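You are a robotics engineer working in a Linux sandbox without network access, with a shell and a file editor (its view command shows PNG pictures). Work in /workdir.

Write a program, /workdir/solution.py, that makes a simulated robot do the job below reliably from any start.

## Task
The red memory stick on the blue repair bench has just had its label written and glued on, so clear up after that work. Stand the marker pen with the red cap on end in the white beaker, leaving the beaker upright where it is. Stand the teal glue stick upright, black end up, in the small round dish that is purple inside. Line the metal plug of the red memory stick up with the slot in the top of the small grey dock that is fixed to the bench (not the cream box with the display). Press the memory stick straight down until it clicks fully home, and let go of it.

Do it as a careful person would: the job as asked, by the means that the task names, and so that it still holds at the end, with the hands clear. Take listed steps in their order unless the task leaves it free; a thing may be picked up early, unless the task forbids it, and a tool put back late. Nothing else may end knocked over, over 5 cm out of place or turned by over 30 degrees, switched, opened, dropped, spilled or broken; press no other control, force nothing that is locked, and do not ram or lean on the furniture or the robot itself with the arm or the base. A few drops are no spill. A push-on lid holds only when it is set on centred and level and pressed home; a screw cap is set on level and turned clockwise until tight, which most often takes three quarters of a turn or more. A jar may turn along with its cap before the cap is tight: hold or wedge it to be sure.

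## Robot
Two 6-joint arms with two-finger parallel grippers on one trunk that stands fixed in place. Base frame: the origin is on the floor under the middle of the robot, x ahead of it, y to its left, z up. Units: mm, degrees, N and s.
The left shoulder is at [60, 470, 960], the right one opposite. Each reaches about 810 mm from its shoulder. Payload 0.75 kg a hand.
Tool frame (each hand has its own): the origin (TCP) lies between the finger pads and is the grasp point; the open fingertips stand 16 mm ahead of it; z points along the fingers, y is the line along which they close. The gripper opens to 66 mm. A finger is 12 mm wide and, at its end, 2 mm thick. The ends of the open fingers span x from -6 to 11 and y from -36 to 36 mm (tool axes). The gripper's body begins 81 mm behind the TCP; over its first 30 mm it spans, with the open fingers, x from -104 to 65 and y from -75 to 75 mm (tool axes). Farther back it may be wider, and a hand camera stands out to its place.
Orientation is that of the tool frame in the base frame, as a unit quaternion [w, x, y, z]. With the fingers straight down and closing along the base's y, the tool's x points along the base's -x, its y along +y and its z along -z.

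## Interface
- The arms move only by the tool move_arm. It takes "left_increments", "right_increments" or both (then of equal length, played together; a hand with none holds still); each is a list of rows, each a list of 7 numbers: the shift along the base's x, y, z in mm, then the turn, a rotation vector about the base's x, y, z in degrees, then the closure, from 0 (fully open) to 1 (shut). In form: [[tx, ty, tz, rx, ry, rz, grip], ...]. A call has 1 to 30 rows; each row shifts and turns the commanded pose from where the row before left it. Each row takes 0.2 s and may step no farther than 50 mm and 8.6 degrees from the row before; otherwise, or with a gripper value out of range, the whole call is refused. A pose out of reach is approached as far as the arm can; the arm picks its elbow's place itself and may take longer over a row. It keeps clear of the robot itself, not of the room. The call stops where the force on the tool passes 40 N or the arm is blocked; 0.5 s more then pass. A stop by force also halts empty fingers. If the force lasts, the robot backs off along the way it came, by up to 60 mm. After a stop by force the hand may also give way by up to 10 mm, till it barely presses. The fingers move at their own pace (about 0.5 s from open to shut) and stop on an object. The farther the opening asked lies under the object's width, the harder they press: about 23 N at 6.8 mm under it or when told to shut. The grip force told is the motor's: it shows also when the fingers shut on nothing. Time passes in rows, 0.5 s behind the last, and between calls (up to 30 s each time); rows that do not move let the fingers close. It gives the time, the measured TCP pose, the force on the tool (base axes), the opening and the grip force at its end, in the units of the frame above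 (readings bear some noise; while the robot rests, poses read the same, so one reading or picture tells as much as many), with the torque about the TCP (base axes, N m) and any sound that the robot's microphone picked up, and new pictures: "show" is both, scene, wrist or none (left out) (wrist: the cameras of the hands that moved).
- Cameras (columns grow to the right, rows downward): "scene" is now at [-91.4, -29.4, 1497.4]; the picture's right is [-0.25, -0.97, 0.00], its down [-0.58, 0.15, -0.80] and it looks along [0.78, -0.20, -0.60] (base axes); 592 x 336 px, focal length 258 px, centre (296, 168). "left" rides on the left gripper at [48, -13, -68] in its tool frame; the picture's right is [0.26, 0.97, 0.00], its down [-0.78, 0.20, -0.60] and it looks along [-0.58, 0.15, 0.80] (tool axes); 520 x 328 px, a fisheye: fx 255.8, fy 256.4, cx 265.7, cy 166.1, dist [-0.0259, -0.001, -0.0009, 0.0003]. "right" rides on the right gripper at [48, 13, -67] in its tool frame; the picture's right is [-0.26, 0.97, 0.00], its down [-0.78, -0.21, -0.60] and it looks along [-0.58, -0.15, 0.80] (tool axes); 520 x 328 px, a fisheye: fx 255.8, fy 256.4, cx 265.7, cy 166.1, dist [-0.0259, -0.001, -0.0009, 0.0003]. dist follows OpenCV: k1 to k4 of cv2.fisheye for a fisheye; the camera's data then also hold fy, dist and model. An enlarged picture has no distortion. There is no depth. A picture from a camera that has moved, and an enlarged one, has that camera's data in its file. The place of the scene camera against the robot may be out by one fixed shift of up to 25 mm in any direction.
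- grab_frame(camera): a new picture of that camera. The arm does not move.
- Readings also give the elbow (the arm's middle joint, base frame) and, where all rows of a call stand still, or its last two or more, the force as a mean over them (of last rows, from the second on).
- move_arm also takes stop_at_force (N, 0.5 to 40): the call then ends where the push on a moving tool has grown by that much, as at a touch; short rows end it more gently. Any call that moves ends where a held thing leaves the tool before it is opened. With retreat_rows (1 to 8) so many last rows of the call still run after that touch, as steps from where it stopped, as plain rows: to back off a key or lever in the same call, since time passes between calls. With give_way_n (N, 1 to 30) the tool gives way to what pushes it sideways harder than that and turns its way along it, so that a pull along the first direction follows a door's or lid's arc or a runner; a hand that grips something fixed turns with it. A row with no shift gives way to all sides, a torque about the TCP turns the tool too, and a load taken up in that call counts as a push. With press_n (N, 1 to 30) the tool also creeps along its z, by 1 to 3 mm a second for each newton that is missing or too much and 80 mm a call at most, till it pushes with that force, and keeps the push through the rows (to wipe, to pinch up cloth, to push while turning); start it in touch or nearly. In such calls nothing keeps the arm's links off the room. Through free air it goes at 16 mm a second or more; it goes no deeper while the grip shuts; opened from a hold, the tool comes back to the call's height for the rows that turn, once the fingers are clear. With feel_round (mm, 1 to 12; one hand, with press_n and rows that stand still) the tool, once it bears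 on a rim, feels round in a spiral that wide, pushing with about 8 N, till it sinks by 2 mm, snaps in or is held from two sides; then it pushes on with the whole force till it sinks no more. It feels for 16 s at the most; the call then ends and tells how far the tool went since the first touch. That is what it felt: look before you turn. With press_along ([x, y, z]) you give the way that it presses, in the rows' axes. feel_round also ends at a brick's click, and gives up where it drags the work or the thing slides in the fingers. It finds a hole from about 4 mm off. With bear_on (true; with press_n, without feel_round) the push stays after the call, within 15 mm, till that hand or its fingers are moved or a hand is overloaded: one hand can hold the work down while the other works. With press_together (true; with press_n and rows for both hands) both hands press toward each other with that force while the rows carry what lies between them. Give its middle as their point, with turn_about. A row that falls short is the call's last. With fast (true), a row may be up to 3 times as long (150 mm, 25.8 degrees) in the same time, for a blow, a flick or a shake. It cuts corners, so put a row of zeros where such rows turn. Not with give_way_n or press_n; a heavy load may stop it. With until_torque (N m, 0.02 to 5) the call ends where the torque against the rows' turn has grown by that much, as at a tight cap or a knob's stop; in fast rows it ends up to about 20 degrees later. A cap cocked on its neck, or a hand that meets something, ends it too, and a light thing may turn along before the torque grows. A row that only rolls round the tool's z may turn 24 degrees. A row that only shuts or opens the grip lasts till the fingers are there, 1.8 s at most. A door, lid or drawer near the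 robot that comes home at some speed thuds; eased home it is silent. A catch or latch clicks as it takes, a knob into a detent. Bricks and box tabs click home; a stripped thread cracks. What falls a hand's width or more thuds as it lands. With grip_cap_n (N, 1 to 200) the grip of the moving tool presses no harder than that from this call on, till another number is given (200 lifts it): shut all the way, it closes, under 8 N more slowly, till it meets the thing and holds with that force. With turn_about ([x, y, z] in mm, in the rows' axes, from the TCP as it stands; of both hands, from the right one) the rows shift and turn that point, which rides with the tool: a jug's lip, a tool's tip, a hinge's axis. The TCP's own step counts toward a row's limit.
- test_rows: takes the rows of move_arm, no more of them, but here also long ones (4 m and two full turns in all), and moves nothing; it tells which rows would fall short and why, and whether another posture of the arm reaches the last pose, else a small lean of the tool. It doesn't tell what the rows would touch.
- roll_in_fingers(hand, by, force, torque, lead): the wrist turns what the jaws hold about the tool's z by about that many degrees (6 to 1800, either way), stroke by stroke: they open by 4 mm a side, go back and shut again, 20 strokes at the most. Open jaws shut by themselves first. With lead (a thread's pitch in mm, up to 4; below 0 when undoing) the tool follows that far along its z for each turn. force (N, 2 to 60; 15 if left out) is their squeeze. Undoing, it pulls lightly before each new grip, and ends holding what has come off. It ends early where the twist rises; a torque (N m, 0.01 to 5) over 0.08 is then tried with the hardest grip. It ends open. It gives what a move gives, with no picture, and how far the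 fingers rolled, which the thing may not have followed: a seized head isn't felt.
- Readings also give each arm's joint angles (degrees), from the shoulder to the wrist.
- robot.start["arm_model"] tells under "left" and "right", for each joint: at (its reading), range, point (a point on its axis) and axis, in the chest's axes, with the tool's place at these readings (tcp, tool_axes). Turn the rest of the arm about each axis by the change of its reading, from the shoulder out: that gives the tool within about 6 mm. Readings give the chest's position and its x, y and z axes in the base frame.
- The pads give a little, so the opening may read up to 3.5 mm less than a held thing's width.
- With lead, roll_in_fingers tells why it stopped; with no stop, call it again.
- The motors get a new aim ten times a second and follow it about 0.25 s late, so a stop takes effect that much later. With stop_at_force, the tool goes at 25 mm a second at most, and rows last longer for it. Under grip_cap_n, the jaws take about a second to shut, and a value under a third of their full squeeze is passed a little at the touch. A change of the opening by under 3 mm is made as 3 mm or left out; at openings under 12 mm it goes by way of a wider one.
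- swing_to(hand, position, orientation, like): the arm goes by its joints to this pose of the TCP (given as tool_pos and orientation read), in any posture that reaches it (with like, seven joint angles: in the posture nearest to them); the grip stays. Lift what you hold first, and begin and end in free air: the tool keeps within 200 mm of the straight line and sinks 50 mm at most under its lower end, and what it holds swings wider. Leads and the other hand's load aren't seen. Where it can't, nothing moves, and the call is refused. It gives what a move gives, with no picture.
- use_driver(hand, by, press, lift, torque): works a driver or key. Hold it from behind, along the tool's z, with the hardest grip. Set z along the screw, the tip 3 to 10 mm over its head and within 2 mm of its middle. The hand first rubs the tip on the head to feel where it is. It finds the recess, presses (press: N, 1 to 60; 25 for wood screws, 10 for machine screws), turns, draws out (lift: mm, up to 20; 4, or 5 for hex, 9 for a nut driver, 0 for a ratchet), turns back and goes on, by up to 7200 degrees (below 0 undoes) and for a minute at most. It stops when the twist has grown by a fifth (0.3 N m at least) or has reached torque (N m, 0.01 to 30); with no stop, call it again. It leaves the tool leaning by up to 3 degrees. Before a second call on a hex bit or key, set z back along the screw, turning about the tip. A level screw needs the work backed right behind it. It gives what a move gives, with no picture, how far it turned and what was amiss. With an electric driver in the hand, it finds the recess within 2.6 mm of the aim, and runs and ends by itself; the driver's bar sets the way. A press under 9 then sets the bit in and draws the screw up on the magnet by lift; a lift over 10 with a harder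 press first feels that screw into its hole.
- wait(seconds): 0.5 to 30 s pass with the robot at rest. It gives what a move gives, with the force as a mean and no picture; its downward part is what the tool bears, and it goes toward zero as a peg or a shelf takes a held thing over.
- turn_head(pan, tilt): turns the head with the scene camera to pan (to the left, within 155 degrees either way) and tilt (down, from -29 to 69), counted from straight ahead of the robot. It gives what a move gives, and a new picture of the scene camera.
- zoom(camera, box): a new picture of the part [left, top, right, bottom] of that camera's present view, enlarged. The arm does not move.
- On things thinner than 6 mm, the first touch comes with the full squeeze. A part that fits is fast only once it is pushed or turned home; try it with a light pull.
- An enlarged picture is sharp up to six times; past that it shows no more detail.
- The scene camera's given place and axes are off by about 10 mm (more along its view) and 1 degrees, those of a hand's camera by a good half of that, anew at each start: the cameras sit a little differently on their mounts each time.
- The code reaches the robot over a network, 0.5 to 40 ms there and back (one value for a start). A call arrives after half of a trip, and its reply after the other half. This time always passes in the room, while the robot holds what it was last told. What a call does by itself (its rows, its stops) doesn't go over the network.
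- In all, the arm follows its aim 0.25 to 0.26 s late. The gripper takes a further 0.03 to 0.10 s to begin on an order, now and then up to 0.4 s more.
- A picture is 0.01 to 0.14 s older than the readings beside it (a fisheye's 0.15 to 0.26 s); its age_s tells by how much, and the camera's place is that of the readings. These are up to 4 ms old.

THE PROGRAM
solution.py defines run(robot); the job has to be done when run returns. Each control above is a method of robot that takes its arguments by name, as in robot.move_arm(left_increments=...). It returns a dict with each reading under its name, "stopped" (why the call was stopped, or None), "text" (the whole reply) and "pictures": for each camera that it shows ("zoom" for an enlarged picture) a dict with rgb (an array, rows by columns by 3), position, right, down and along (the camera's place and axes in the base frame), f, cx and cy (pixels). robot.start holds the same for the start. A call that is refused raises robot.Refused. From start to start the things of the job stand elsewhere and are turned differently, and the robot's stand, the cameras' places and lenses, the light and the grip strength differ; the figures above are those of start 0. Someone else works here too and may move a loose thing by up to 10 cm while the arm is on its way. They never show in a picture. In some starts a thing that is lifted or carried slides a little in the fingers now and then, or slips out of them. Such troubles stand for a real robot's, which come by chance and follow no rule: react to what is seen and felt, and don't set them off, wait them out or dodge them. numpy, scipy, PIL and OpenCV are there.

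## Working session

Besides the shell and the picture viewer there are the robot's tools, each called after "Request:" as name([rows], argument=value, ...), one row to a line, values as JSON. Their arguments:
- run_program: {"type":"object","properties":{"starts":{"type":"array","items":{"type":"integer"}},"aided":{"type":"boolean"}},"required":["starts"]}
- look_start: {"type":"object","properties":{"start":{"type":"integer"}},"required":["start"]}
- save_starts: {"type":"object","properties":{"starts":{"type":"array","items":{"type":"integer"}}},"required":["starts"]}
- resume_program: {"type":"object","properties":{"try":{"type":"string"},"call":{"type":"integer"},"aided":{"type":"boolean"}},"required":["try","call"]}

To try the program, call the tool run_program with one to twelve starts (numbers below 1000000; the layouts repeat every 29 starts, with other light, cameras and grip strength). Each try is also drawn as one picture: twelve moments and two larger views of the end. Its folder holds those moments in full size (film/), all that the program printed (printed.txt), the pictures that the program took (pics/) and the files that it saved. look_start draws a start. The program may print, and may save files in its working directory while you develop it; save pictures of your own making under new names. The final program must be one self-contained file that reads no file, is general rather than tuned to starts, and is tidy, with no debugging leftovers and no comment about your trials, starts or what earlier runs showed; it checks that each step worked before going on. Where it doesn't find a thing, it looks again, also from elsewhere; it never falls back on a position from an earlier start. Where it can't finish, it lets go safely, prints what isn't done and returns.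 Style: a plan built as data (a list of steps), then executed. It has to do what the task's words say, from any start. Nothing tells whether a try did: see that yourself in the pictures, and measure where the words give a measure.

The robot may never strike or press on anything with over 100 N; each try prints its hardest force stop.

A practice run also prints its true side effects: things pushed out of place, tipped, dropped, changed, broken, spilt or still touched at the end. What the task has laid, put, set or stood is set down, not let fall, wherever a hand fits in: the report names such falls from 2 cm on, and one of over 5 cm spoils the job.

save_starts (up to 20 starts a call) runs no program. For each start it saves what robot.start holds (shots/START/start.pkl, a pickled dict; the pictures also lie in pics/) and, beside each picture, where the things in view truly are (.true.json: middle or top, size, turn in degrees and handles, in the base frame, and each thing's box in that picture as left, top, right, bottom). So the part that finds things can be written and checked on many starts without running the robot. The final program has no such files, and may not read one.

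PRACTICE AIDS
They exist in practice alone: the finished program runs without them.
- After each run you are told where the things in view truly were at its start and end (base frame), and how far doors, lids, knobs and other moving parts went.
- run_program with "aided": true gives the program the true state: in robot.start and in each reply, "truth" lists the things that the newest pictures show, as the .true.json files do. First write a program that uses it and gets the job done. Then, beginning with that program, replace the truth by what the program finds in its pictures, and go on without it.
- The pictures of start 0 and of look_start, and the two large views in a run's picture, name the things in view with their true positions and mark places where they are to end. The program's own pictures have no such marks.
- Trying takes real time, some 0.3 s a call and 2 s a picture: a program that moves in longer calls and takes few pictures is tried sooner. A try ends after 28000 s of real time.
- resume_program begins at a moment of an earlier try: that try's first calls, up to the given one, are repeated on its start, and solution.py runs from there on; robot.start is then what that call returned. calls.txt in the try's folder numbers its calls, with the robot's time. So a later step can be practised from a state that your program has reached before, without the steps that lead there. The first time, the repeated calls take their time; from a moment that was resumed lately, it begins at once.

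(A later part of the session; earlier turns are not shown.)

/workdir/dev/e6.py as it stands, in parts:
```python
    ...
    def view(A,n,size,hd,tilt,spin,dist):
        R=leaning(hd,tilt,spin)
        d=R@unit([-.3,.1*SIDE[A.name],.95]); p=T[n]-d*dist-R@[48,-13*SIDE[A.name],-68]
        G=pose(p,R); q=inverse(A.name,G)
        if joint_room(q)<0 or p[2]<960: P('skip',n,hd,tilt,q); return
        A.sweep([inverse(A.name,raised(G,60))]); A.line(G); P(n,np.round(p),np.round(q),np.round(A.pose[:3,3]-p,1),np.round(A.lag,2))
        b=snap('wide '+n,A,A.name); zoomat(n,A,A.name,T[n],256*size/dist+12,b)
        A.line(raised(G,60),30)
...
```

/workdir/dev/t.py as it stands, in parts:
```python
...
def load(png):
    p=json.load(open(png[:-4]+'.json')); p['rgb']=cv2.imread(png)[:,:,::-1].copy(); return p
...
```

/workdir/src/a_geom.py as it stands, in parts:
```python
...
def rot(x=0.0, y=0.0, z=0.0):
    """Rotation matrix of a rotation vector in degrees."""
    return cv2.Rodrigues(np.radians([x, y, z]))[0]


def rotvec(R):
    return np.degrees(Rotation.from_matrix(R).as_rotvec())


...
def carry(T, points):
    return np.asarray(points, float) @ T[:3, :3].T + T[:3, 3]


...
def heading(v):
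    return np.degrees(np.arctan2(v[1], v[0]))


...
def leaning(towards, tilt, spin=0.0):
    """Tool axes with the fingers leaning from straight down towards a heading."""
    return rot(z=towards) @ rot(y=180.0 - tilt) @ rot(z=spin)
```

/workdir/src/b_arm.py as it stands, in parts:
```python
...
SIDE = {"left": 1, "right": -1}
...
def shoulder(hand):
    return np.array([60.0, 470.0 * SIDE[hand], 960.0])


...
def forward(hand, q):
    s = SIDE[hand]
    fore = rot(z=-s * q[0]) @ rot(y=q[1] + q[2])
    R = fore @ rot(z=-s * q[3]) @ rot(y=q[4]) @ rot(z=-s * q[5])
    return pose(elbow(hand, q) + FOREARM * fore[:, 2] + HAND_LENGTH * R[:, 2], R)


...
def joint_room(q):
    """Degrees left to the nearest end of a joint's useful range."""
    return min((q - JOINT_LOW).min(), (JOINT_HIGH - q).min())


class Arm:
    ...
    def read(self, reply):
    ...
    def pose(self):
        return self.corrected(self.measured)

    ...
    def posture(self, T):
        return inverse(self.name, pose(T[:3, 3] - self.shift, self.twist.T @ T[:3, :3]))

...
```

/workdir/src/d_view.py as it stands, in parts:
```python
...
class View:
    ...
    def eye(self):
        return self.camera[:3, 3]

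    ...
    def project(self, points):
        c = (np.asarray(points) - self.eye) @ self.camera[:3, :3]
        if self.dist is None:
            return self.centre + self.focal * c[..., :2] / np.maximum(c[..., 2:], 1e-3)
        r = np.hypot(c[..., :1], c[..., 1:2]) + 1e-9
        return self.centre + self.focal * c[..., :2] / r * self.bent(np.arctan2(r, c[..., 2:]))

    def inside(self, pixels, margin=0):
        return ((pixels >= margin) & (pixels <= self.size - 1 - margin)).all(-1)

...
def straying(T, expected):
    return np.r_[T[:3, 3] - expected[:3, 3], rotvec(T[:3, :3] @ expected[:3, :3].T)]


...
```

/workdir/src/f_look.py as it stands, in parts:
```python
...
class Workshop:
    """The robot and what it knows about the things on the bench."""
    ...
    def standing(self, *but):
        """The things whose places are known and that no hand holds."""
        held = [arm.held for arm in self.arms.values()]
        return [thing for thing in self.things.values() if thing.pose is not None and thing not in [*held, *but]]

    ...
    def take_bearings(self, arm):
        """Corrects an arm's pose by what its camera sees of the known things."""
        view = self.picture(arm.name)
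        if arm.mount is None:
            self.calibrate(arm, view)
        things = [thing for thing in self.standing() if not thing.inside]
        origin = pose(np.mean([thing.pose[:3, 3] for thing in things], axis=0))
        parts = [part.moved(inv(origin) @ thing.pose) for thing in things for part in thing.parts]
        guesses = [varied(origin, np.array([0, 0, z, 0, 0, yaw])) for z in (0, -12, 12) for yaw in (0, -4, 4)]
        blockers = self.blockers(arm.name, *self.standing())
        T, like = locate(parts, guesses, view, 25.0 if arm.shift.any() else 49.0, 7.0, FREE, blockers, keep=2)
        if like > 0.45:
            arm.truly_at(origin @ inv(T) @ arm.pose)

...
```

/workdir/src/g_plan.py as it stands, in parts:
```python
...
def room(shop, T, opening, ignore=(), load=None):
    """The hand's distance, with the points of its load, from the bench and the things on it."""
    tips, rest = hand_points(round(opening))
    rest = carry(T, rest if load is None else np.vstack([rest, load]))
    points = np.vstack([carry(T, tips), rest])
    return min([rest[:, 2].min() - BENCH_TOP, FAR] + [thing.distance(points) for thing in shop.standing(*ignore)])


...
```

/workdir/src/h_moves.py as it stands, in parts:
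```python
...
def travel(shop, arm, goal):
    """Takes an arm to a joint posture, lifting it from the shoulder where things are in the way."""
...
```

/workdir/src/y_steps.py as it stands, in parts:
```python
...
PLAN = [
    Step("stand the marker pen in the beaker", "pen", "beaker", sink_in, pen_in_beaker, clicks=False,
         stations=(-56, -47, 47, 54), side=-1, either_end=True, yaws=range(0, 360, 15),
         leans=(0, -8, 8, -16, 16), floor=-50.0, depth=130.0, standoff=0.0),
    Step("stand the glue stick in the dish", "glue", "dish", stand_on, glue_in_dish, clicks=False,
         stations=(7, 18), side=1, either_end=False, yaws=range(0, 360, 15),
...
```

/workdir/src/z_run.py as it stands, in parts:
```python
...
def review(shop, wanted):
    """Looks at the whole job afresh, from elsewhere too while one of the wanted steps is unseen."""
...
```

View /tmp/a.png

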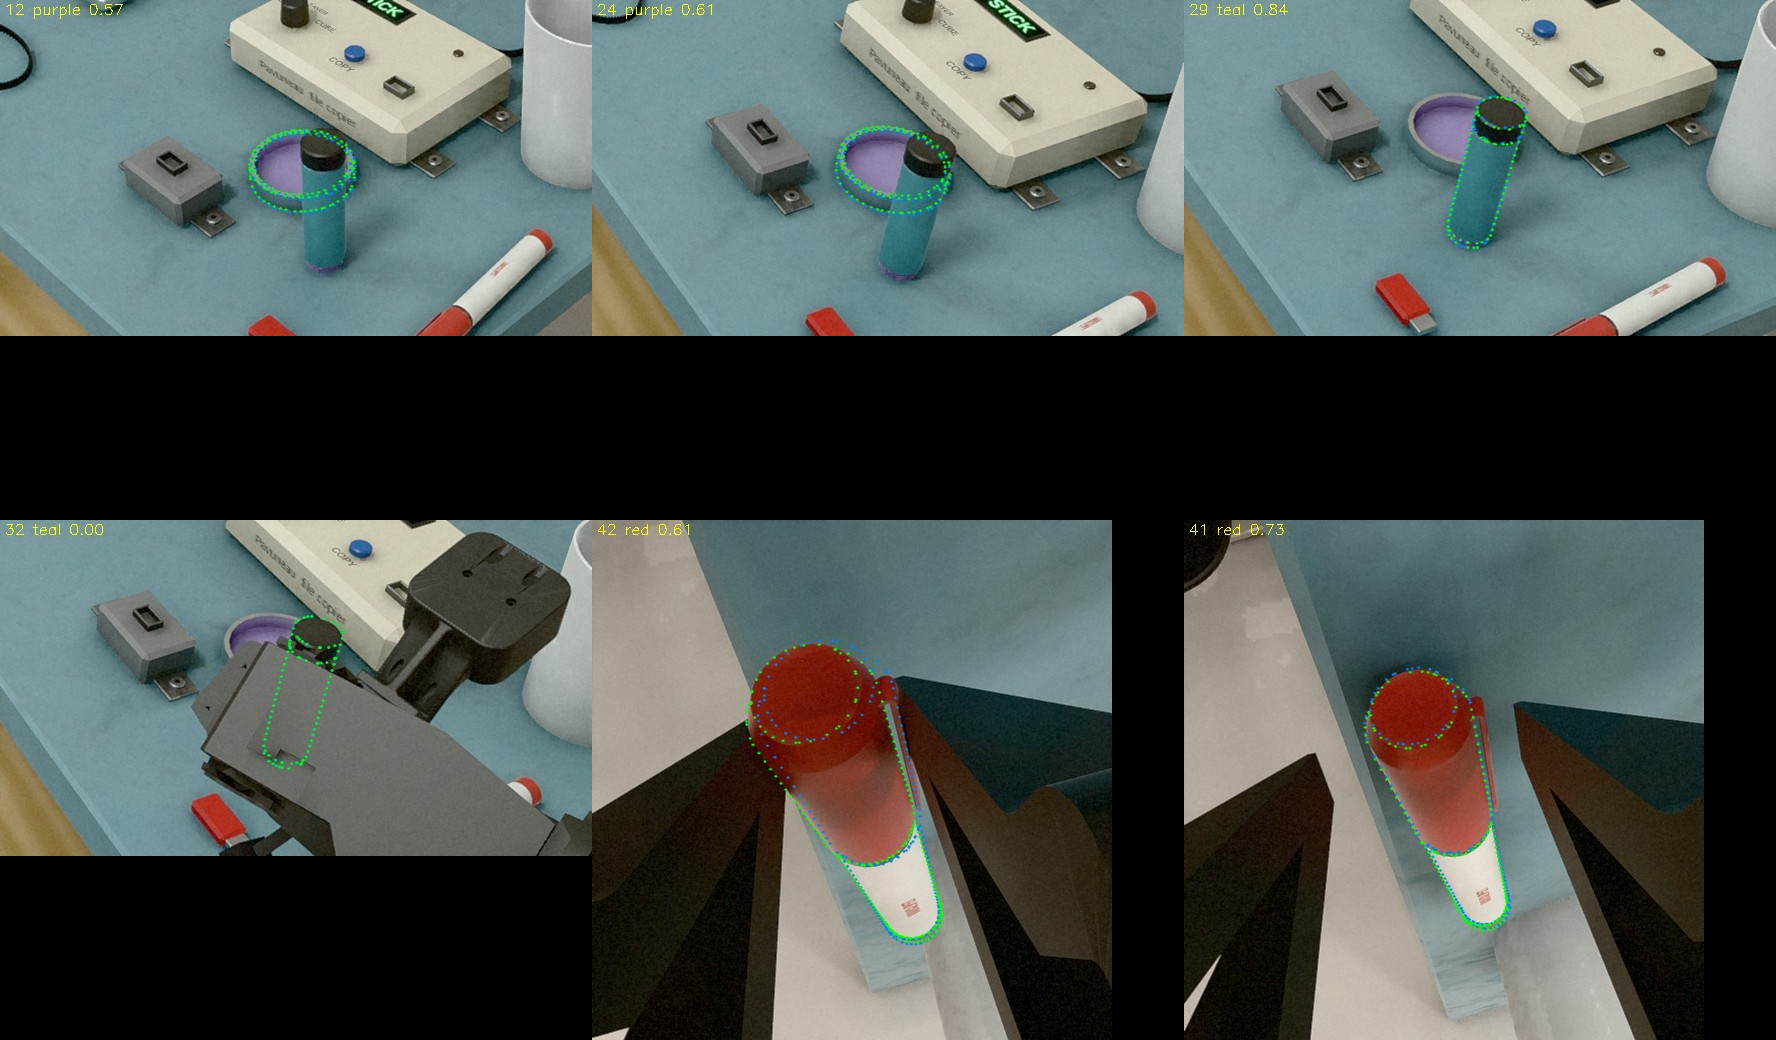

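```bash
cd /workdir; for d in runs/01[2-9]* runs/02*; do [ -f $d/log.txt ] || continue; n=$(grep -c "TEXT stopped.*left the tool" $d/log.txt); m=$(grep -c "not between the fingers" $d/log.txt); echo -n "$(basename $d):$n,$m  "; done; echo; grep -n "left the tool" runs/022_start38/log.txt; grep -B25 -A12 "TEXT stopped in row 6" runs/022_start38/log.txt | cut -c1-180; grep -n "TROUBLE the hand" -B12 runs/022_start38/log.txt | cut -c1-180
```

```text
012_start0:0,0  012_start22:0,0  012_start3:0,0  012_start5:0,0  013_start22:0,0  013_start5:0,0  014_start0:0,0  015_start0:0,0  016_start0:0,0  017_start10:0,0  017_start19:0,0  017_start22:0,0  017_start5:0,1  019_start30:0,0  019_start35:0,0  019_start37:0,0  019_start43:0,0  019_start46:0,0  019_start48:0,0  019_start50:0,0  019_start51:0,0  020_start31:0,0  020_start33:0,0  020_start36:0,0  020_start38:1,0  020_start40:0,0  020_start42:0,0  020_start46:0,0  020_start50:0,0  022_start31:0,0  022_start32:0,0  022_start34:0,0  022_start38:2,0  022_start39:0,0  022_start41:1,0  022_start42:0,0  022_start44:1,0  
112:   TEXT stopped in row 20 (right hand): the held thing left the tool; the commanded pose is now the measured one
113:   TROUBLE the right arm was stopped in row 20 (right hand): the held thing left the tool; the commanded pose is now the measured one
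525:   TEXT stopped in row 6 (left hand): the held thing left the tool; the commanded pose is now the measured one
526:   TROUBLE the left arm was stopped in row 6 (left hand): the held thing left the tool; the commanded pose is now the measured one
  look_at left #314
   travel left #315
    q [34.6 35.2 47.8 26.3 94.3 78.7] err [-0.2 -1.  -0.2 -0.7  0.8 -0. ] op 65.8
   take_bearings left #316
     locate v179 cream 11 like 0.68 d [-1.9  0.5 -2.7] [ 0.6 -0.  -0. ]
    bias [-8.8 -8.7  8.3] [-2.9  3.4  0.9]
  find beaker #317
    locate v180 white 1 like 0.99 d [ 0.   0.  -0.2] [-0.1 -0.4  0.3]
   found (array([ 587.6, -153.3,  960. ]), [0.0, 0.0, 1.0]) (array([ 598., -142.,  960.]), -34.0, 0)
  sight left memory stick #318
    locate v181 red 2 like 0.92 d [-0.2  0.6  0.5] [-0.5 -0.7 -0. ]
 best_way stick #319
  -> grip(left m2.84 op34 at[ 1.6 13.3 19.7] z[-0.11, -0.86, -0.5] x[0.06, 0.5, -0.87])
 pick grip(left m2.84 op34 at[ 1.6 13.3 19.7] z[-0.11, -0.86, -0.5] x[0.06, 0.5, -0.87]) memory stick #319
  travel left #320
   q [36.  38.3 58.3 26.5 82.  74.4] err [-0.2  0.  -0.2 -0.1  0.  -0. ] op 34.8
  sight left memory stick #321
    locate v182 red 2 like 0.95 d [-1.5  1.6 -0.9] [-0.2 -0.5 -0.9]
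   line err [-0.3 -0.8  1.3] [ 0.1 -0.1  0.2] op 34.8 F [ 3.7 -1.1  6.2] jr 27
   line err [-1.  -0.3 -2.3] [ 0.1  0.4 -0.2] op 34.8 F [-7.5  4.3  1.3] jr 26
  sight left memory stick #324
    locate v183 red 2 like 0.94 d [ 0.1  0.1 -0.4] [-0.3 -0.5 -0.2]
   line err [ 0.6 -0.  -1.3] [0.3 0.  0.1] op 34.8 F [ 7.4 -3.7  8.4] jr 26
   line err [1.1 0.7 0.6] [-0. -0. -0.] op 22.8 F [ 7.7 -3.9  6.7] jr 26
   line err [-0.7 -1.4  1.1] [-0.1  0.  -0.2] op 22.8 F [ 7.8 -4.2 -0.8] jr 26
   TEXT stopped in row 6 (left hand): the held thing left the tool; the commanded pose is now the measured one
   TROUBLE the left arm was stopped in row 6 (left hand): the held thing left the tool; the commanded pose is now the measured one
clear_hands #331
 travel left #331
  q [ -0.4 -23.8 101.6   1.3 101.3  -1.2] err [-0.3 -0.5 -1.1  1.3  0.3 -1.1] op 0.0
review #332
 find beaker scene #332
   locate v184 white 1 like 0.99 d [ 0.  -0.  -0.2] [-0.1 -0.4  0.4]
  found (array([ 587.6, -153.3,  960. ]), [0.0, 0.0, 1.0]) (array([ 598., -142.,  960.]), -34.0, 0)
 find marker pen scene #334
   locate v185 red 3 like 0.0 d [-1.5  0.6  0. ] [-0.  -0.  -0.9]
   locate v186 red 3 like 0.18 d [ 0.3 -0.1 -0. ] [-0.   0.   0.9]
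   locate v187 red 3 like 0.3 d [-20.3  -0.2  -0. ] [ 0.   0.  -2.3]
441-   -> m1.38 tool z [0.57, -0.72, -0.38] x [-0.25, 0.29, -0.92]
442-  travel left #286
443-   q [  25.6   15.7  109.1  114.8   25.  -130.6] err [-0.  -0.6  0.3  1.2 -0.4 -0.9] op 16.8
444-  inspect_hold left #288
445-    locate v164 red 2 like 0.87 d [ 1.5 -0.3 -0.2] [3.6 2.4 0.5]
446-   hold: tool at [ 0.4 14.4 18.7] z [-0.04, -0.94, -0.35] op 16.8 est [524.4 141.6 974.4] true (array([547., 162., 973.]), 42.0, 1)
447-  line err [1.6 0.7 5.7] [-0.1 -0.5  0.2] op 16.8 F [ 2.8 -0.3  7.1] jr 16
448- plug_offset left #290
449-   locate v165 grey 2 like 0.41 d [-3.2 -0.6  5.7] [6.2 5.  0.5]
450-  inspect_hold left #291
451-    locate v166 red 2 like 0.87 d [-0.1  0.1 -0.1] [ 0.8 -0.3  0.4]
452-   hold: tool at [ 0.1 14.2 18.7] z [-0.03, -0.94, -0.35] op 16.8 est [526.3 139.8 969.4] true (array([550., 162., 968.]), 45.0, 2)
453:  TROUBLE the hand camera does not show the plug and the slot clearly
```

```bash
cd /workdir; sed -n '70,80p' runs/022_start38/calls.txt | cut -c1-600; cat dev/t.py; cat dev/plan.py; cat dev/lay.py
```

```text
70 72.3 s move_arm
71 73.5 s move_arm
72 74.6 s move_arm
73 75.9 s move_arm
74 77.6 s move_arm
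75 77.6 s zoom
76 84.0 s move_arm
77 89.0 s move_arm
78 89.1 s zoom
79 89.6 s zoom
80 89.7 s zoom
import glob,json,pickle,sys,os,time
for f in sorted(glob.glob('/workdir/src/*.py')): exec(compile(open(f).read(),f,'exec'))
np.set_printoptions(suppress=True,precision=2,linewidth=170)
def load(png):
    p=json.load(open(png[:-4]+'.json')); p['rgb']=cv2.imread(png)[:,:,::-1].copy(); return p
def draw(view,items,sc=1,gamma=.7):
    im=(255*(view.rgb[:,:,::-1]/255)**gamma).astype(np.uint8); im=np.ascontiguousarray(cv2.resize(im,None,fx=sc,fy=sc,interpolation=cv2.INTER_CUBIC))
    for parts,T,col in items:
        e=outline(parts,T,view,5*view.pixel_size(T[:3,3]))[0]
        for u in (view.project(carry(T,e.point))+.5)*sc-.5: cv2.circle(im,(int(round(u[0]*8)),int(round(u[1]*8))),6,col,-1,cv2.LINE_AA,3)
    return im
def sheet(ims,cols,f='/tmp/a.png',sc=1):
    h=max(i.shape[0] for i in ims); w=max(i.shape[1] for i in ims); g=[]
    for i in ims:
        c=np.zeros((h,w,3),np.uint8); c[:i.shape[0],:i.shape[1]]=i; g.append(c)
    while len(g)%cols: g.append(np.zeros_like(g[0]))
    o=np.vstack([np.hstack(g[i:i+cols]) for i in range(0,len(g),cols)])
    cv2.imwrite(f,cv2.resize(o,None,fx=sc,fy=sc,interpolation=cv2.INTER_AREA))
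from scipy.optimize import least_squares
exec(open('/workdir/dev/t.py').read())
exec(open('/workdir/dev/lay.py').read().split('if __name')[0])
class R: pass
def world(s):
    r=R(); r.start=pickle.load(open(f'/workdir/shots/{s}/start.pkl','rb')); W=Workshop(r); L=lay(s); d=np.array(L['memory stick dock']['centre'])*[1,1,0]; T=W.things
    for n,k in {'rinsing beaker':'beaker','bed glue dauber':'glue','glue dish':'dish'}.items(): T[k].pose=T[k].resting(L[n]['centre'],np.eye(3))
    T['pen'].pose=T['pen'].resting(L['marker pen']['centre'],rot(z=L['marker pen']['yaw'])@LYING)
    T['stick'].pose=T['stick'].resting(d+[-134,-77,0],rot(z=45)@LYING); T['dock'].pose=T['dock'].resting(d,rot(z=45)); T['box'].pose=T['box'].resting(d+[127,-127,0],rot(z=45))
    return W
def desc(W,arm,T,op,ig):
    return 'hd%4.0f t%2.0f/%2.0f %s j%2.0f r%2.0f'%(heading(T[:3,2]),angle(T[:3,2],-UP),np.degrees(np.arcsin(abs(T[2,1]))),'lo' if T[2,0]<0 else 'up',joint_room(arm.posture(T)),room(W,T,op,ig))
if __name__=='__main__':
  for s in range(29):
    W=world(s); out=[]; t=time.time()
    for st in PLAN:
        th=W.things[st.thing]; tg=W.things[st.into]; g=best_way(W,st,W.arms.values(),{})
        if g is None: out.append('NONE'.ljust(55))
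        else:
            se=max(seats(W,st,g.arm,g.hold),key=lambda x:x.merit)
            out.append('%s %.1f s%2.0f %s>%s l%2.0f'%(g.arm.name[0],g.merit,abs(inv(g.hold)[2,3]),desc(W,g.arm,th.pose@inv(g.hold),g.opening,[th]),desc(W,g.arm,tg.pose@se.final@inv(g.hold),th.across(g.hold)+10,[th]),min(angle(se.final[:3,2],UP),angle(se.final[:3,2],-UP))))
        th.pose=tg.pose@pose((0,0,st.floor+th.length/2))
    print('%2d'%s,' | '.join(out),round(time.time()-t,1),flush=True)
import json,numpy as np
def lay(s):
    T={}
    for c in ('scene','left','right'):
        for t in json.load(open(f'/workdir/shots/{s}/pics/000_{c}.true.json'))['things']: T[t['name']]=t
    return T
if __name__=='__main__':
  for s in range(29):
    T=lay(s); d=np.array(T['memory stick dock']['centre'][:2])
    def uv(n):
        e=np.array(T[n]['centre'][:2])-d; return '%5.0f %4.0f'%((e[0]+e[1])*.7071,(e[0]-e[1])*.7071)
    print('%2d'%s,d,'pen',uv('marker pen'),'%4.0f'%((T['marker pen']['yaw']+45+180)%360-180),'| glue',uv('bed glue dauber'),'| dish',uv('glue dish'),'| beaker',uv('rinsing beaker'))
```

```bash
cd /workdir; python3 - <<'E'
import re
p='src/f_look.py'; s=open(p).read()
s=s.replace("""        things = [thing for thing in self.standing() if not thing.inside]
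        origin =""","""        things = [thing for thing in self.standing()
                  if not thing.inside and view.inside(view.project(carry(thing.pose, thing.points))).mean() > 0.4]
        if not things:
            return
        origin =""")
open(p,'w').write(s)
E
cat > dev/e13.py <<'E'

def run(robot):
    shop=Workshop(robot); review(shop,PLAN); rng=np.random.default_rng(1); out=[]
    got=[]; _l=locate
    def loc(*a,**k):
        r=_l(*a,**k); got.append(r[1]); return r
    globals()['locate']=loc
    for arm in shop.arms.values():
        n=0
        for _ in range(400):
            point=shop.things['dock'].pose[:3,3]+[rng.uniform(-80,20),rng.uniform(-200,0),0]
            R=leaning(heading(point-shoulder(arm.name))+rng.uniform(-110,110),rng.uniform(15,60),rng.choice([0,180])+rng.uniform(-10,10))
            T=pose(point-R@[-0.15,0,1]*120,R)
            if joint_room(arm.posture(T))<8 or room(shop,T,66)<40: continue
            travel(shop,arm,arm.posture(T)); got.clear()
            try: shop.take_bearings(arm)
            except Trouble: continue
            if got and got[-1]>.45:
                shop.take_bearings(arm)
                out.append(dict(arm=arm.name,q=arm.q,measured=arm.measured,pose=arm.pose,like=got[-1],cmd=arm.command,mount=arm.mount)); n+=1
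            print(arm.name,arm.q.round(),np.round(got,2),arm.shift.round(1),rotvec(arm.twist).round(1))
            if n>=11: break
        travel(shop,arm,arm.parked)
    import pickle; pickle.dump(dict(out=out,things={k:t.pose for k,t in shop.things.items()},truth=robot.start.get('truth')),open('out.pkl','wb'))
E
dev/mk.sh dev/e13.py; cat dev/mk.sh
```

```text
#!/bin/bash
cat /workdir/src/*.py "$@" > /workdir/solution.py
```

Request:
run_program(starts=[34,38,41,31], aided=true)

```text
start 34: the program ran to its end; ended at 216 s after 92 calls; force stops 0; side effects: none; picture: runs/023_start34/film.png
truly, at the start (base frame, mm): marker pen middle [521.0, -43.0, 909.0], turned -36.0 degrees; rinsing beaker middle [680.0, -175.0, 960.0], turned 106.0 degrees; bed glue dauber middle [564.0, 216.0, 949.0], turned 39.0 degrees; glue dish middle [524.0, 76.0, 906.0], turned 136.0 degrees; memory stick dock middle [587.0, 163.0, 915.0], turned -135.0 degrees; memory stick middle [453.0, 85.0, 904.0], turned 135.0 degrees; first aid cabinet door middle [464.0, -606.0, 1530.0], turned to 0.0 degrees (shut 0.0, open 105.0)
truly, at the end (base frame, mm): marker pen middle [521.0, -43.0, 909.0], turned -36.0 degrees; rinsing beaker middle [680.0, -175.0, 960.0], turned 106.0 degrees; bed glue dauber middle [564.0, 216.0, 949.0], turned 39.0 degrees; glue dish middle [524.0, 76.0, 906.0], turned 136.0 degrees; memory stick dock middle [587.0, 163.0, 915.0], turned -135.0 degrees; memory stick middle [453.0, 85.0, 904.0], turned 135.0 degrees; timing belt middle [742.0, 332.0, 903.0], turned -133.0 degrees
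truly, parts that move: first aid cabinet door turns from 0 (shut) to 105 (open) degrees: 0 at the start, 0 to 0 on the way, 0 at the end; writer file dial turns from 0 (shut) to 120 (open) degrees: 0 at the start, 0 to 0 on the way, 0 at the end; writer copy button slides from 0 (shut) to 3 (open) mm: -0 at the start, -0 to -0 on the way, -0 at the end; laptop power button slides from 0 (shut) to 2 (open) mm: -0 at the start, -0 to -0 on the way, -0 at the end
left [ 66.  51.  43. -53. 101. 107.] [0.73 0.68] [-21.3 -16.   -8. ] [-2.4  1.4 -2.3]
left [ 65.  25.  86. -60.  68. 102.] [0.74 0.74] [-27.2 -15.5  -5. ] [-1.9  1.9 -2.1]
left [ 63.  46.  49. -59.  91. -85.] [0.88 0.89] [-17.5 -13.3  -0.6] [-1.2  0.8 -2.3]
left [  52.   34.   56.  -30.   70. -128.] [0.83 0.83] [-18.1 -14.5   5.8] [-2.5 -1.8 -1.6]
left [ 48.   7. 107. -48.  40.  72.] [0.75 0.77] [-28.5 -14.9   0.7] [-2.5  0.3 -1.8]
left [  48.    9.  103.  -53.   38. -106.] [0.83 0.83] [-23.4 -15.7   5.8] [-2.1 -0.4 -1.8]
left [  39.   39.   43.  -17.   76. -156.] [0.79 0.83] [-15.9 -11.4   6.4] [-2.6 -2.7 -1.3]
left [ 29.  42.  35.  22.  92. 128.] [0.82 0.82] [-16.6 -10.1   5.3] [-4.  -3.8  1.3]
left [41. 21. 71. -9. 76. 33.] [0.83 0.82] [-20.7 -12.2   3.7] [-3.3 -1.5 -0.8]
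left [44. 31. 53. -9. 84. 23.] [0.86 0.86] [-20.4 -11.6   3.5] [-3.4 -1.3 -0.9]
left [  47.   25.   76.  -44.   61. -102.] [0.83 0.83] [-19.9 -13.5   3.5] [-2.1 -1.  -1.9]
right [ 37.  26.  86.  58.  26. 109.] [0.87 0.9 ] [-13.5   1.2   2.6] [-1.6 -3.3  2.9]
right [  48.   37.   51.  -18.   61. -146.] [0.79 0.76] [-9.4 -0.7  4.1] [-1.6 -1.9  3.7]
right [ 62.  36.  68. -58.  49. -96.] [0.83 0.83] [-12.7   0.3   6.1] [-2.3 -2.3  3.1]
right [ 53.  25.  74. -20.  48.  40.] [0.79 0.78] [-14.1  -3.    0.2] [-2.  -1.7  3.5]
right [45. 36. 54. -2. 53.  1.] [0.77 0.76] [-13.4  -4.3  -0.6] [-1.8 -2.2  3.4]
right [  53.   42.   43.  -14.   58. -153.] [0.82 0.82] [-13.3   1.    5.5] [-2.4 -3.4  3.2]
right [42. 32. 61. -1. 57. 10.] [0.81 0.8 ] [-13.6  -3.9  -0.3] [-1.8 -1.9  3.6]
right [ 40.  41.  45.  28.  62. 143.] [0.84 0.85] [-12.4   1.5   2.2] [-1.4 -2.9  2.9]
right [ 29.  25.  88.  55.  31. -74.] [0.77 0.77] [-14.   -3.2  -2.6] [-2.1 -2.7  3. ]
right [ 59.  51.  40. -40.  50.  53.] [0.67 0.68] [-16.7  -2.4   1.4] [-2.4 -1.7  2.9]
right [ 63.  48.  43. -44.  73.  83.] [0.7 0.7] [-15.4  -1.9   2.4] [-2.2 -0.6  3.3]

start 38: the program ran to its end; ended at 225 s after 108 calls; force stops 0; side effects: none; picture: runs/023_start38/film.png
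truly, at the start (base frame, mm): marker pen middle [451.0, -66.0, 909.0], turned 141.0 degrees; rinsing beaker middle [598.0, -142.0, 960.0], turned -34.0 degrees; bed glue dauber middle [490.0, 26.0, 949.0], turned 139.0 degrees; glue dish middle [571.0, 44.0, 906.0], turned 37.0 degrees; memory stick dock middle [552.0, 127.0, 915.0], turned -135.0 degrees; first aid cabinet door middle [429.0, -642.0, 1530.0], turned to 0.0 degrees (shut 0.0, open 105.0)
truly, at the end (base frame, mm): marker pen middle [451.0, -66.0, 909.0], turned 141.0 degrees; rinsing beaker middle [598.0, -142.0, 960.0], turned -34.0 degrees; bed glue dauber middle [490.0, 26.0, 949.0], turned 139.0 degrees; glue dish middle [571.0, 44.0, 906.0], turned 37.0 degrees; memory stick dock middle [552.0, 127.0, 915.0], turned -135.0 degrees
truly, parts that move: first aid cabinet door turns from 0 (shut) to 105 (open) degrees: 0 at the start, 0 to 0 on the way, 0 at the end; writer file dial turns from 0 (shut) to 120 (open) degrees: 0 at the start, 0 to 0 on the way, 0 at the end; writer copy button slides from 0 (shut) to 3 (open) mm: -0 at the start, -0 to -0 on the way, -0 at the end; laptop power button slides from 0 (shut) to 2 (open) mm: -0 at the start, -0 to -0 on the way, -0 at the end
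left [ 15.  52.  41.  51.  92. -86.] [0.7 0.7] [-3.7 -3.6  8.5] [-3.   2.3  0.7]
left [ 71.  54.  39. -57. 103. 106.] [0.62 0.65] [ -7.8  -2.4 -11.2] [-2.   3.6  2.6]
left [ 72.  25.  88. -63.  64. 103.] [0.74 0.74] [-6.   3.  -9.4] [-1.7  3.7  3.8]
left [ 71.  44.  52. -61.  87. -85.] [0.85 0.85] [-1.7  1.5 -5.7] [-1.5  3.2  3.2]
left [ 31.  29.  61.  21.  63. 140.] [0.85 0.85] [ -4.3 -10.    7.1] [-3.3  3.1  1.6]
left [ 35.  14.  84.  11.  58. 139.] [0.81 0.82] [ -5.6 -11.1   4.1] [-3.3  3.   2.2]
left [29. 43. 36. 28. 97. 91.] [0.86 0.87] [-9.1 -9.   8.9] [-3.2  3.   0.6]
left [ 56.   8. 110. -57.  40.  80.] [0.69 0.72] [-6.4  2.7 -7.6] [-2.2  3.4  4.1]
left [ 37.  26.  63.  17.  65. 137.] [0.86 0.87] [ -5.4 -10.6   6.5] [-3.1  3.3  1.6]
left [  55.    6.  110.  -60.   33. -101.] [0.8  0.79] [ 0.5  1.5 -1.1] [-2.2  2.8  4.4]
left [ 23.  43.  39.  32. 101.  85.] [0.81 0.8 ] [-8.  -9.  10.2] [-3.5  2.9  0.8]
right [ 67.  22.  89. -58.  50. -96.] [0.83 0.84] [-8.5  0.2  9.4] [-6.4 -4.1  5.4]
right [ 53.  15.  93. -20.  40.  47.] [0.78 0.78] [-11.7  -6.8  -1.1] [-5.6 -4.3  6.8]
right [ 68.  36.  70. -56.  54.  98.] [0.75 0.75] [-14.   -1.2   3.3] [-6.4 -4.3  5.1]
right [ 65.  29.  79. -51.  46.  86.] [0.75 0.75] [-13.8  -2.8   1.7] [-6.1 -4.6  5.6]
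right [ 61.  27.  78. -44.  57.  90.] [0.72 0.73] [-11.3  -2.4   3.3] [-6.4 -3.4  5.9]
right [  60.   31.   59.  -33.   80. -100.] [0.86 0.86] [-4.7 -6.6  8.1] [-5.8 -2.3  5.2]
right [  59.   16.   97.  -52.   28. -102.] [0.84 0.84] [-10.1  -1.1   5. ] [-6.2 -4.9  5.7]
right [  50.   15.   87.  -20.   46. -137.] [0.86 0.85] [-6.1 -4.4  3.9] [-6.1 -3.9  6.1]
right [ 42.  18.  85.  29.  36. 154.] [0.9 0.9] [-11.   -2.9  -4. ] [-5.3 -5.6  5.9]
right [ 66.  43.  43. -26.  69.  67.] [0.82 0.81] [-11.6  -6.2   0.8] [-5.3 -4.4  5. ]
right [ 60.  24.  80. -34.  43.  61.] [0.77 0.76] [-12.6  -5.4   0.6] [-5.9 -4.4  6.1]

start 41: the program ran to its end; ended at 221 s after 92 calls; force stops 0; side effects: none; picture: runs/023_start41/film.png
truly, at the start (base frame, mm): marker pen middle [488.0, -86.0, 909.0], turned -17.0 degrees; rinsing beaker middle [677.0, -238.0, 960.0], turned 47.0 degrees; bed glue dauber middle [515.0, 196.0, 949.0], turned -66.0 degrees; glue dish middle [616.0, 83.0, 906.0], turned -176.0 degrees; memory stick dock middle [552.0, 127.0, 915.0], turned -135.0 degrees; first aid cabinet door middle [429.0, -642.0, 1530.0], turned to 0.0 degrees (shut 0.0, open 105.0)
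truly, at the end (base frame, mm): marker pen middle [488.0, -86.0, 909.0], turned -17.0 degrees; rinsing beaker middle [677.0, -238.0, 960.0], turned 47.0 degrees; bed glue dauber middle [515.0, 196.0, 949.0], turned -66.0 degrees; glue dish middle [616.0, 83.0, 906.0], turned -176.0 degrees; memory stick dock middle [552.0, 127.0, 915.0], turned -135.0 degrees
truly, parts that move: first aid cabinet door turns from 0 (shut) to 105 (open) degrees: 0 at the start, 0 to 0 on the way, 0 at the end; writer file dial turns from 0 (shut) to 120 (open) degrees: 0 at the start, 0 to 0 on the way, 0 at the end; writer copy button slides from 0 (shut) to 3 (open) mm: -0 at the start, -0 to -0 on the way, -0 at the end; laptop power button slides from 0 (shut) to 2 (open) mm: -0 at the start, -0 to -0 on the way, -0 at the end
left [ 71.  26.  87. -58.  65. 103.] [0.66 0.65] [ 7.4  1.2 -0.9] [ 1.3 -0.1  0.9]
left [ 70.  45.  51. -57.  88. -82.] [0.83 0.82] [9.4 1.  3.6] [1.8 0.  1.5]
left [  57.   33.   57.  -27.   67. -129.] [0.79 0.79] [10.4  0.3 -0.1] [1.8 0.6 0.8]
left [ 37.  36.  51.  24.  73. -57.] [0.8 0.8] [ 5.5  1.4 -3.6] [ 1.5  1.5 -1. ]
left [ 57.   8. 107. -54.  41.  82.] [0.74 0.75] [ 6.9  1.3 -2.1] [1.8 0.4 1.1]
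left [ 35.  24.  68.  21.  62. 139.] [0.79 0.8 ] [ 4.2 -3.4 -1.8] [ 0.4  0.3 -0.9]
left [  55.    6.  108.  -53.   35. -103.] [0.79 0.8 ] [11.9  0.6  1.4] [ 1.8 -0.2  1.3]
left [  45.   33.   53.  -14.   69. -154.] [0.83 0.84] [ 8.7 -1.7 -0.6] [1.6 0.9 0.2]
left [ 34.  37.  45.  24.  84. 125.] [0.83 0.83] [ 4.1 -3.1 -0.9] [ 0.5  0.6 -0.9]
left [ 48.  15.  80. -12.  67.  39.] [0.79 0.79] [ 3.7  0.9 -2. ] [ 1.6  1.6 -0.1]
left [50. 28. 58. -9. 77. 26.] [0.81 0.81] [ 4.   1.2 -2.2] [ 1.7  1.5 -0. ]
right [ 36.  19.  97.  66.  25. 100.] [0.88 0.81] [ 6.8 -6.4  9.3] [ 1.4 -0.3 -2.4]
right [  50.   25.   73.  -24.   52. -144.] [0.75 0.74] [ 0.8 -1.3  4.8] [ 2.2  0.1 -0.7]
right [ 61.  48.  36. -38.  86.  72.] [0.72 0.73] [-3.9 -2.7 -3.5] [2.3 1.4 0.7]
right [ 63.  28.  81. -64.  49. -91.] [0.76 0.75] [ 0.3 -5.   1.4] [ 1.8  1.1 -0.4]
right [ 56.  17.  87. -26.  46.  42.] [0.73 0.73] [-3.1 -4.1  0.4] [ 2.4  1.  -0.3]
right [ 28.  38.  53.  33.  70. -57.] [0.68 0.68] [ 2.5 -8.5  3.9] [ 2.6 -0.2 -0.8]
right [47. 28. 70. -6. 49. -0.] [0.75 0.77] [-1.1 -5.8  2.1] [ 2.7  0.5 -0.4]
right [  54.   29.   65.  -20.   49. -152.] [0.75 0.74] [-0.1 -2.4  5.1] [ 2.4 -0.3 -0.6]
right [ 64.  40.  54. -38.  63.  53.] [0.66 0.66] [-4.  -3.8 -1.3] [2.2 1.7 0.3]
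right [43. 23. 73. -8. 54. 11.] [0.74 0.74] [-1.9 -4.9  2.9] [ 2.7  0.8 -0.5]
right [  59.   47.   38.  -29.   59. -136.] [0.73 0.72] [ 1.1 -3.8  4.4] [2.3 0.5 0. ]

start 31: the program ran to its end; ended at 197 s after 89 calls; force stops 0; side effects: none; picture: runs/023_start31/film.png
truly, at the start (base frame, mm): marker pen middle [467.0, -33.0, 909.0], turned -31.0 degrees; rinsing beaker middle [626.0, -183.0, 960.0], turned 122.0 degrees; bed glue dauber middle [467.0, 139.0, 949.0], turned 158.0 degrees; glue dish middle [566.0, 25.0, 906.0], turned 116.0 degrees; memory stick dock middle [552.0, 127.0, 915.0], turned -135.0 degrees; first aid cabinet door middle [429.0, -642.0, 1530.0], turned to 0.0 degrees (shut 0.0, open 105.0)
truly, at the end (base frame, mm): marker pen middle [467.0, -33.0, 909.0], turned -31.0 degrees; rinsing beaker middle [626.0, -183.0, 960.0], turned 122.0 degrees; bed glue dauber middle [467.0, 139.0, 949.0], turned 158.0 degrees; glue dish middle [511.0, 27.0, 906.0], turned 109.0 degrees; memory stick dock middle [552.0, 127.0, 915.0], turned -135.0 degrees
truly, parts that move: first aid cabinet door turns from 0 (shut) to 105 (open) degrees: 0 at the start, 0 to 0 on the way, 0 at the end; writer file dial turns from 0 (shut) to 120 (open) degrees: 0 at the start, 0 to 0 on the way, 0 at the end; writer copy button slides from 0 (shut) to 3 (open) mm: -0 at the start, -0 to -0 on the way, -0 at the end; laptop power button slides from 0 (shut) to 2 (open) mm: -0 at the start, -0 to -0 on the way, -0 at the end
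left [ 71.  28.  84. -58.  65. 102.] [0.75 0.74] [14.1  3.7 -5.1] [0.2 2.4 1.7]
left [ 70.  48.  47. -59.  90. -84.] [0.87 0.87] [17.3  2.1 -0.9] [0.8 2.  1.8]
left [  58.   34.   55.  -30.   66. -128.] [0.86 0.86] [17.4 -1.1 -1.4] [0.3 2.1 0.9]
left [  55.   31.   58.  -13.   60. -160.] [0.91 0.91] [14.6 -2.2 -0.9] [-0.3  1.4  0.2]
left [  45.   33.   51.  -15.   70. -155.] [0.82 0.82] [15.3 -5.  -0.3] [0.  1.8 0.2]
left [ 67.   9. 119. -81.  48. 119.] [0.72 0.71] [18.1  5.8 -4.1] [-0.   1.4  2.1]
left [ 67.  40.  59. -58.  89. -73.] [0.84 0.84] [16.7  2.8 -0.4] [0.7 2.1 1.9]
left [ 18.  35.  59.  40.  83. -98.] [0.7 0.7] [15.3 -3.2  2.6] [-1.4  1.9 -1.1]
left [ 62.  43.  47. -38.  72.  59.] [0.78 0.78] [12.3  0.9 -5.4] [0.  3.4 0.7]
left [ 73.  50.  40. -49.  81.  73.] [0.74 0.73] [13.2  2.2 -6.2] [0.2 2.9 0.8]
left [ 60.  29.  81. -55.  34.  77.] [0.72 0.72] [17.9  3.3 -6.1] [0.2 2.3 1.6]
right [ 56.  47.  38. -18.  66.  24.] [0.76 0.77] [ 7.3 -4.6 -1.3] [-1.6 -2.8 -0.4]
right [ 64.  36.  67. -46.  67.  90.] [0.62 0.62] [6.2 1.7 1.4] [-1.  -3.2  1.2]
right [ 53.  42.  35. -21.  93.  60.] [0.75 0.75] [ 8.9 -2.8  0.1] [-1.8 -3.  -1. ]
right [44. 22. 83. -7. 33. 19.] [0.63 0.62] [ 4.4 -3.1 -2.6] [-2.2 -1.7  0.7]
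right [ 45.  22.  77.  18.  38. 150.] [0.75 0.75] [ 8.2  0.1 -1.4] [-2.  -2.1  0.1]
right [ 39.  45.  39.  31.  67. 131.] [0.7 0.7] [ 9.9 -0.6 -5.7] [-2.8 -1.8 -1.2]
right [ 66.  27.  82. -51.  44.  78.] [0.65 0.66] [ 2.9  1.  -1.1] [-1.1 -2.5  1.5]
right [ 61.  27.  78. -48.  58.  86.] [0.63 0.62] [6.3 1.7 1.1] [-1.  -3.   1.4]
right [ 59.  15. 103. -62.  40.  87.] [0.67 0.67] [ 2.9  3.1 -0.1] [-1.3 -2.1  2. ]
right [ 34.  14. 101.  45.  23. -57.] [0.67 0.68] [ 2.8 -4.7 -6.4] [-3.  -1.3  0.6]
right [51. 21. 86. -4. 26. 17.] [0.71 0.71] [ 3.5 -2.8 -4.2] [-1.9 -2.   1. ]
```

```bash
cd /workdir; cat > dev/kal.py <<'E'
exec(open('/workdir/dev/t.py').read())
D=[]
for s in (34,38,41,31):
    o=pickle.load(open(f'runs/023_start{s}/out.pkl','rb'))['out']
    for h in SIDE: D.append((s,h,[e for e in o if e['arm']==h]))
def model(h,q,x):
    T=forward(h,q+x[:6]); sh=shoulder(h)
    T=pose(sh+x[6:9],rot(*x[9:12]))@pose(-sh)@T
    return T@pose(x[12:15],rot(*x[15:18]))
def jac(h,q): 
    T=forward(h,q); return np.array([straying(model(h,q,.01*e),T)/.01 for e in np.eye(18)]).T
if __name__=='__main__':
  prior=np.r_[[2]*6,[15]*3,[2]*3,[2]*3,[1]*3]
  for s,h,E in D:
    J=np.vstack([jac(h,e['q']) for e in E]); y=np.concatenate([straying(e['pose'],forward(h,e['q'])) for e in E]); w=np.tile([1/1.5]*3+[1/.4]*3,len(E))
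    x=np.linalg.lstsq(np.vstack([J*w[:,None],np.diag(1/prior)]),np.r_[y*w,np.zeros(18)],rcond=None)[0]
    r=(y-J@x).reshape(-1,6)
    print(s,h[0],'dq',x[:6].round(1),'base',x[6:12].round(1),'tool',x[12:].round(1),'res',r.std(0).round(1),'raw',y.reshape(-1,6).std(0).round(1))
E
python3 dev/kal.py
```

```text
34 l dq [-0.7  0.4 -0.8  1.1 -3.5 -1.4] base [-34.7 -10.4  -0.5  -0.3   0.1   0.7] tool [ 3.   0.7 -0.6  0.2  0.5  0.3] res [0.5 0.5 0.5 0.1 0.2 0.1] raw [3.9 1.9 4.5 0.7 1.7 1. ]
34 r dq [ 0.6 -0.2  0.1 -1.2 -0.2 -2.1] base [-5.8 -9.  -1.3 -0.  -0.2  0.6] tool [ 3.1 -0.7  0.4 -0.   0.3 -0.5] res [0.7 0.6 0.4 0.3 0.3 0.1] raw [1.8 2.  2.5 0.3 0.8 0.3]
38 l dq [-0.5  0.  -0.3  3.8  1.1  0.7] base [-4.7 -7.5  1.3 -0.1  0.3  0.5] tool [ 3.6 -0.1 -0.8  0.2  0.4 -0.2] res [0.5 0.4 0.4 0.1 0.1 0.1] raw [2.7 5.5 7.7 0.7 0.4 1.3]
38 r dq [ 0.7  0.1  0.2 -3.8  0.3 -4.1] base [-5.3 -8.2  3.5 -0.5 -0.1  0.7] tool [ 3.3 -0.3 -0.8 -0.1 -0.1 -1. ] res [0.3 0.4 0.4 0.1 0.1 0.1] raw [2.8 2.3 3.7 0.4 0.8 0.5]
41 l dq [-0.2  0.3 -0.1 -0.1  1.7 -0.6] base [ 6.4 -6.9  1.  -0.3  0.   0.2] tool [ 2.7  0.4 -0.2  0.2  0.4  0.1] res [0.5 0.4 0.4 0.2 0.2 0.1] raw [2.8 1.7 1.9 0.5 0.6 0.9]
41 r dq [-0.3  0.4 -0.9  1.8 -1.  -0.2] base [-5.4 -6.4 -1.1  0.3  0.  -0.3] tool [ 3.  -0.2 -0.  -0.3  0.3 -0.1] res [0.5 0.6 0.5 0.2 0.2 0.1] raw [3.  1.9 3.3 0.4 0.7 0.7]
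31 l dq [-0.2  0.   0.2  2.   1.5 -0.4] base [18.4 -4.5  0.4 -0.3  0.1  0.2] tool [ 3.3  0.5 -0.3  0.4  0.6  0.1] res [0.5 0.5 0.4 0.1 0.2 0.1] raw [1.9 3.2 2.8 0.5 0.6 0.9]
31 r dq [ 0.3  0.3  0.5 -3.2 -0.9  1. ] base [ 7.2 -2.9  2.8 -0.5 -0.5  0.3] tool [ 3.4  0.1 -0.2 -0.1  0.2  0.3] res [0.4 0.4 0.3 0.1 0.1 0.1] raw [2.5 2.6 2.5 0.7 0.6 1. ]
```

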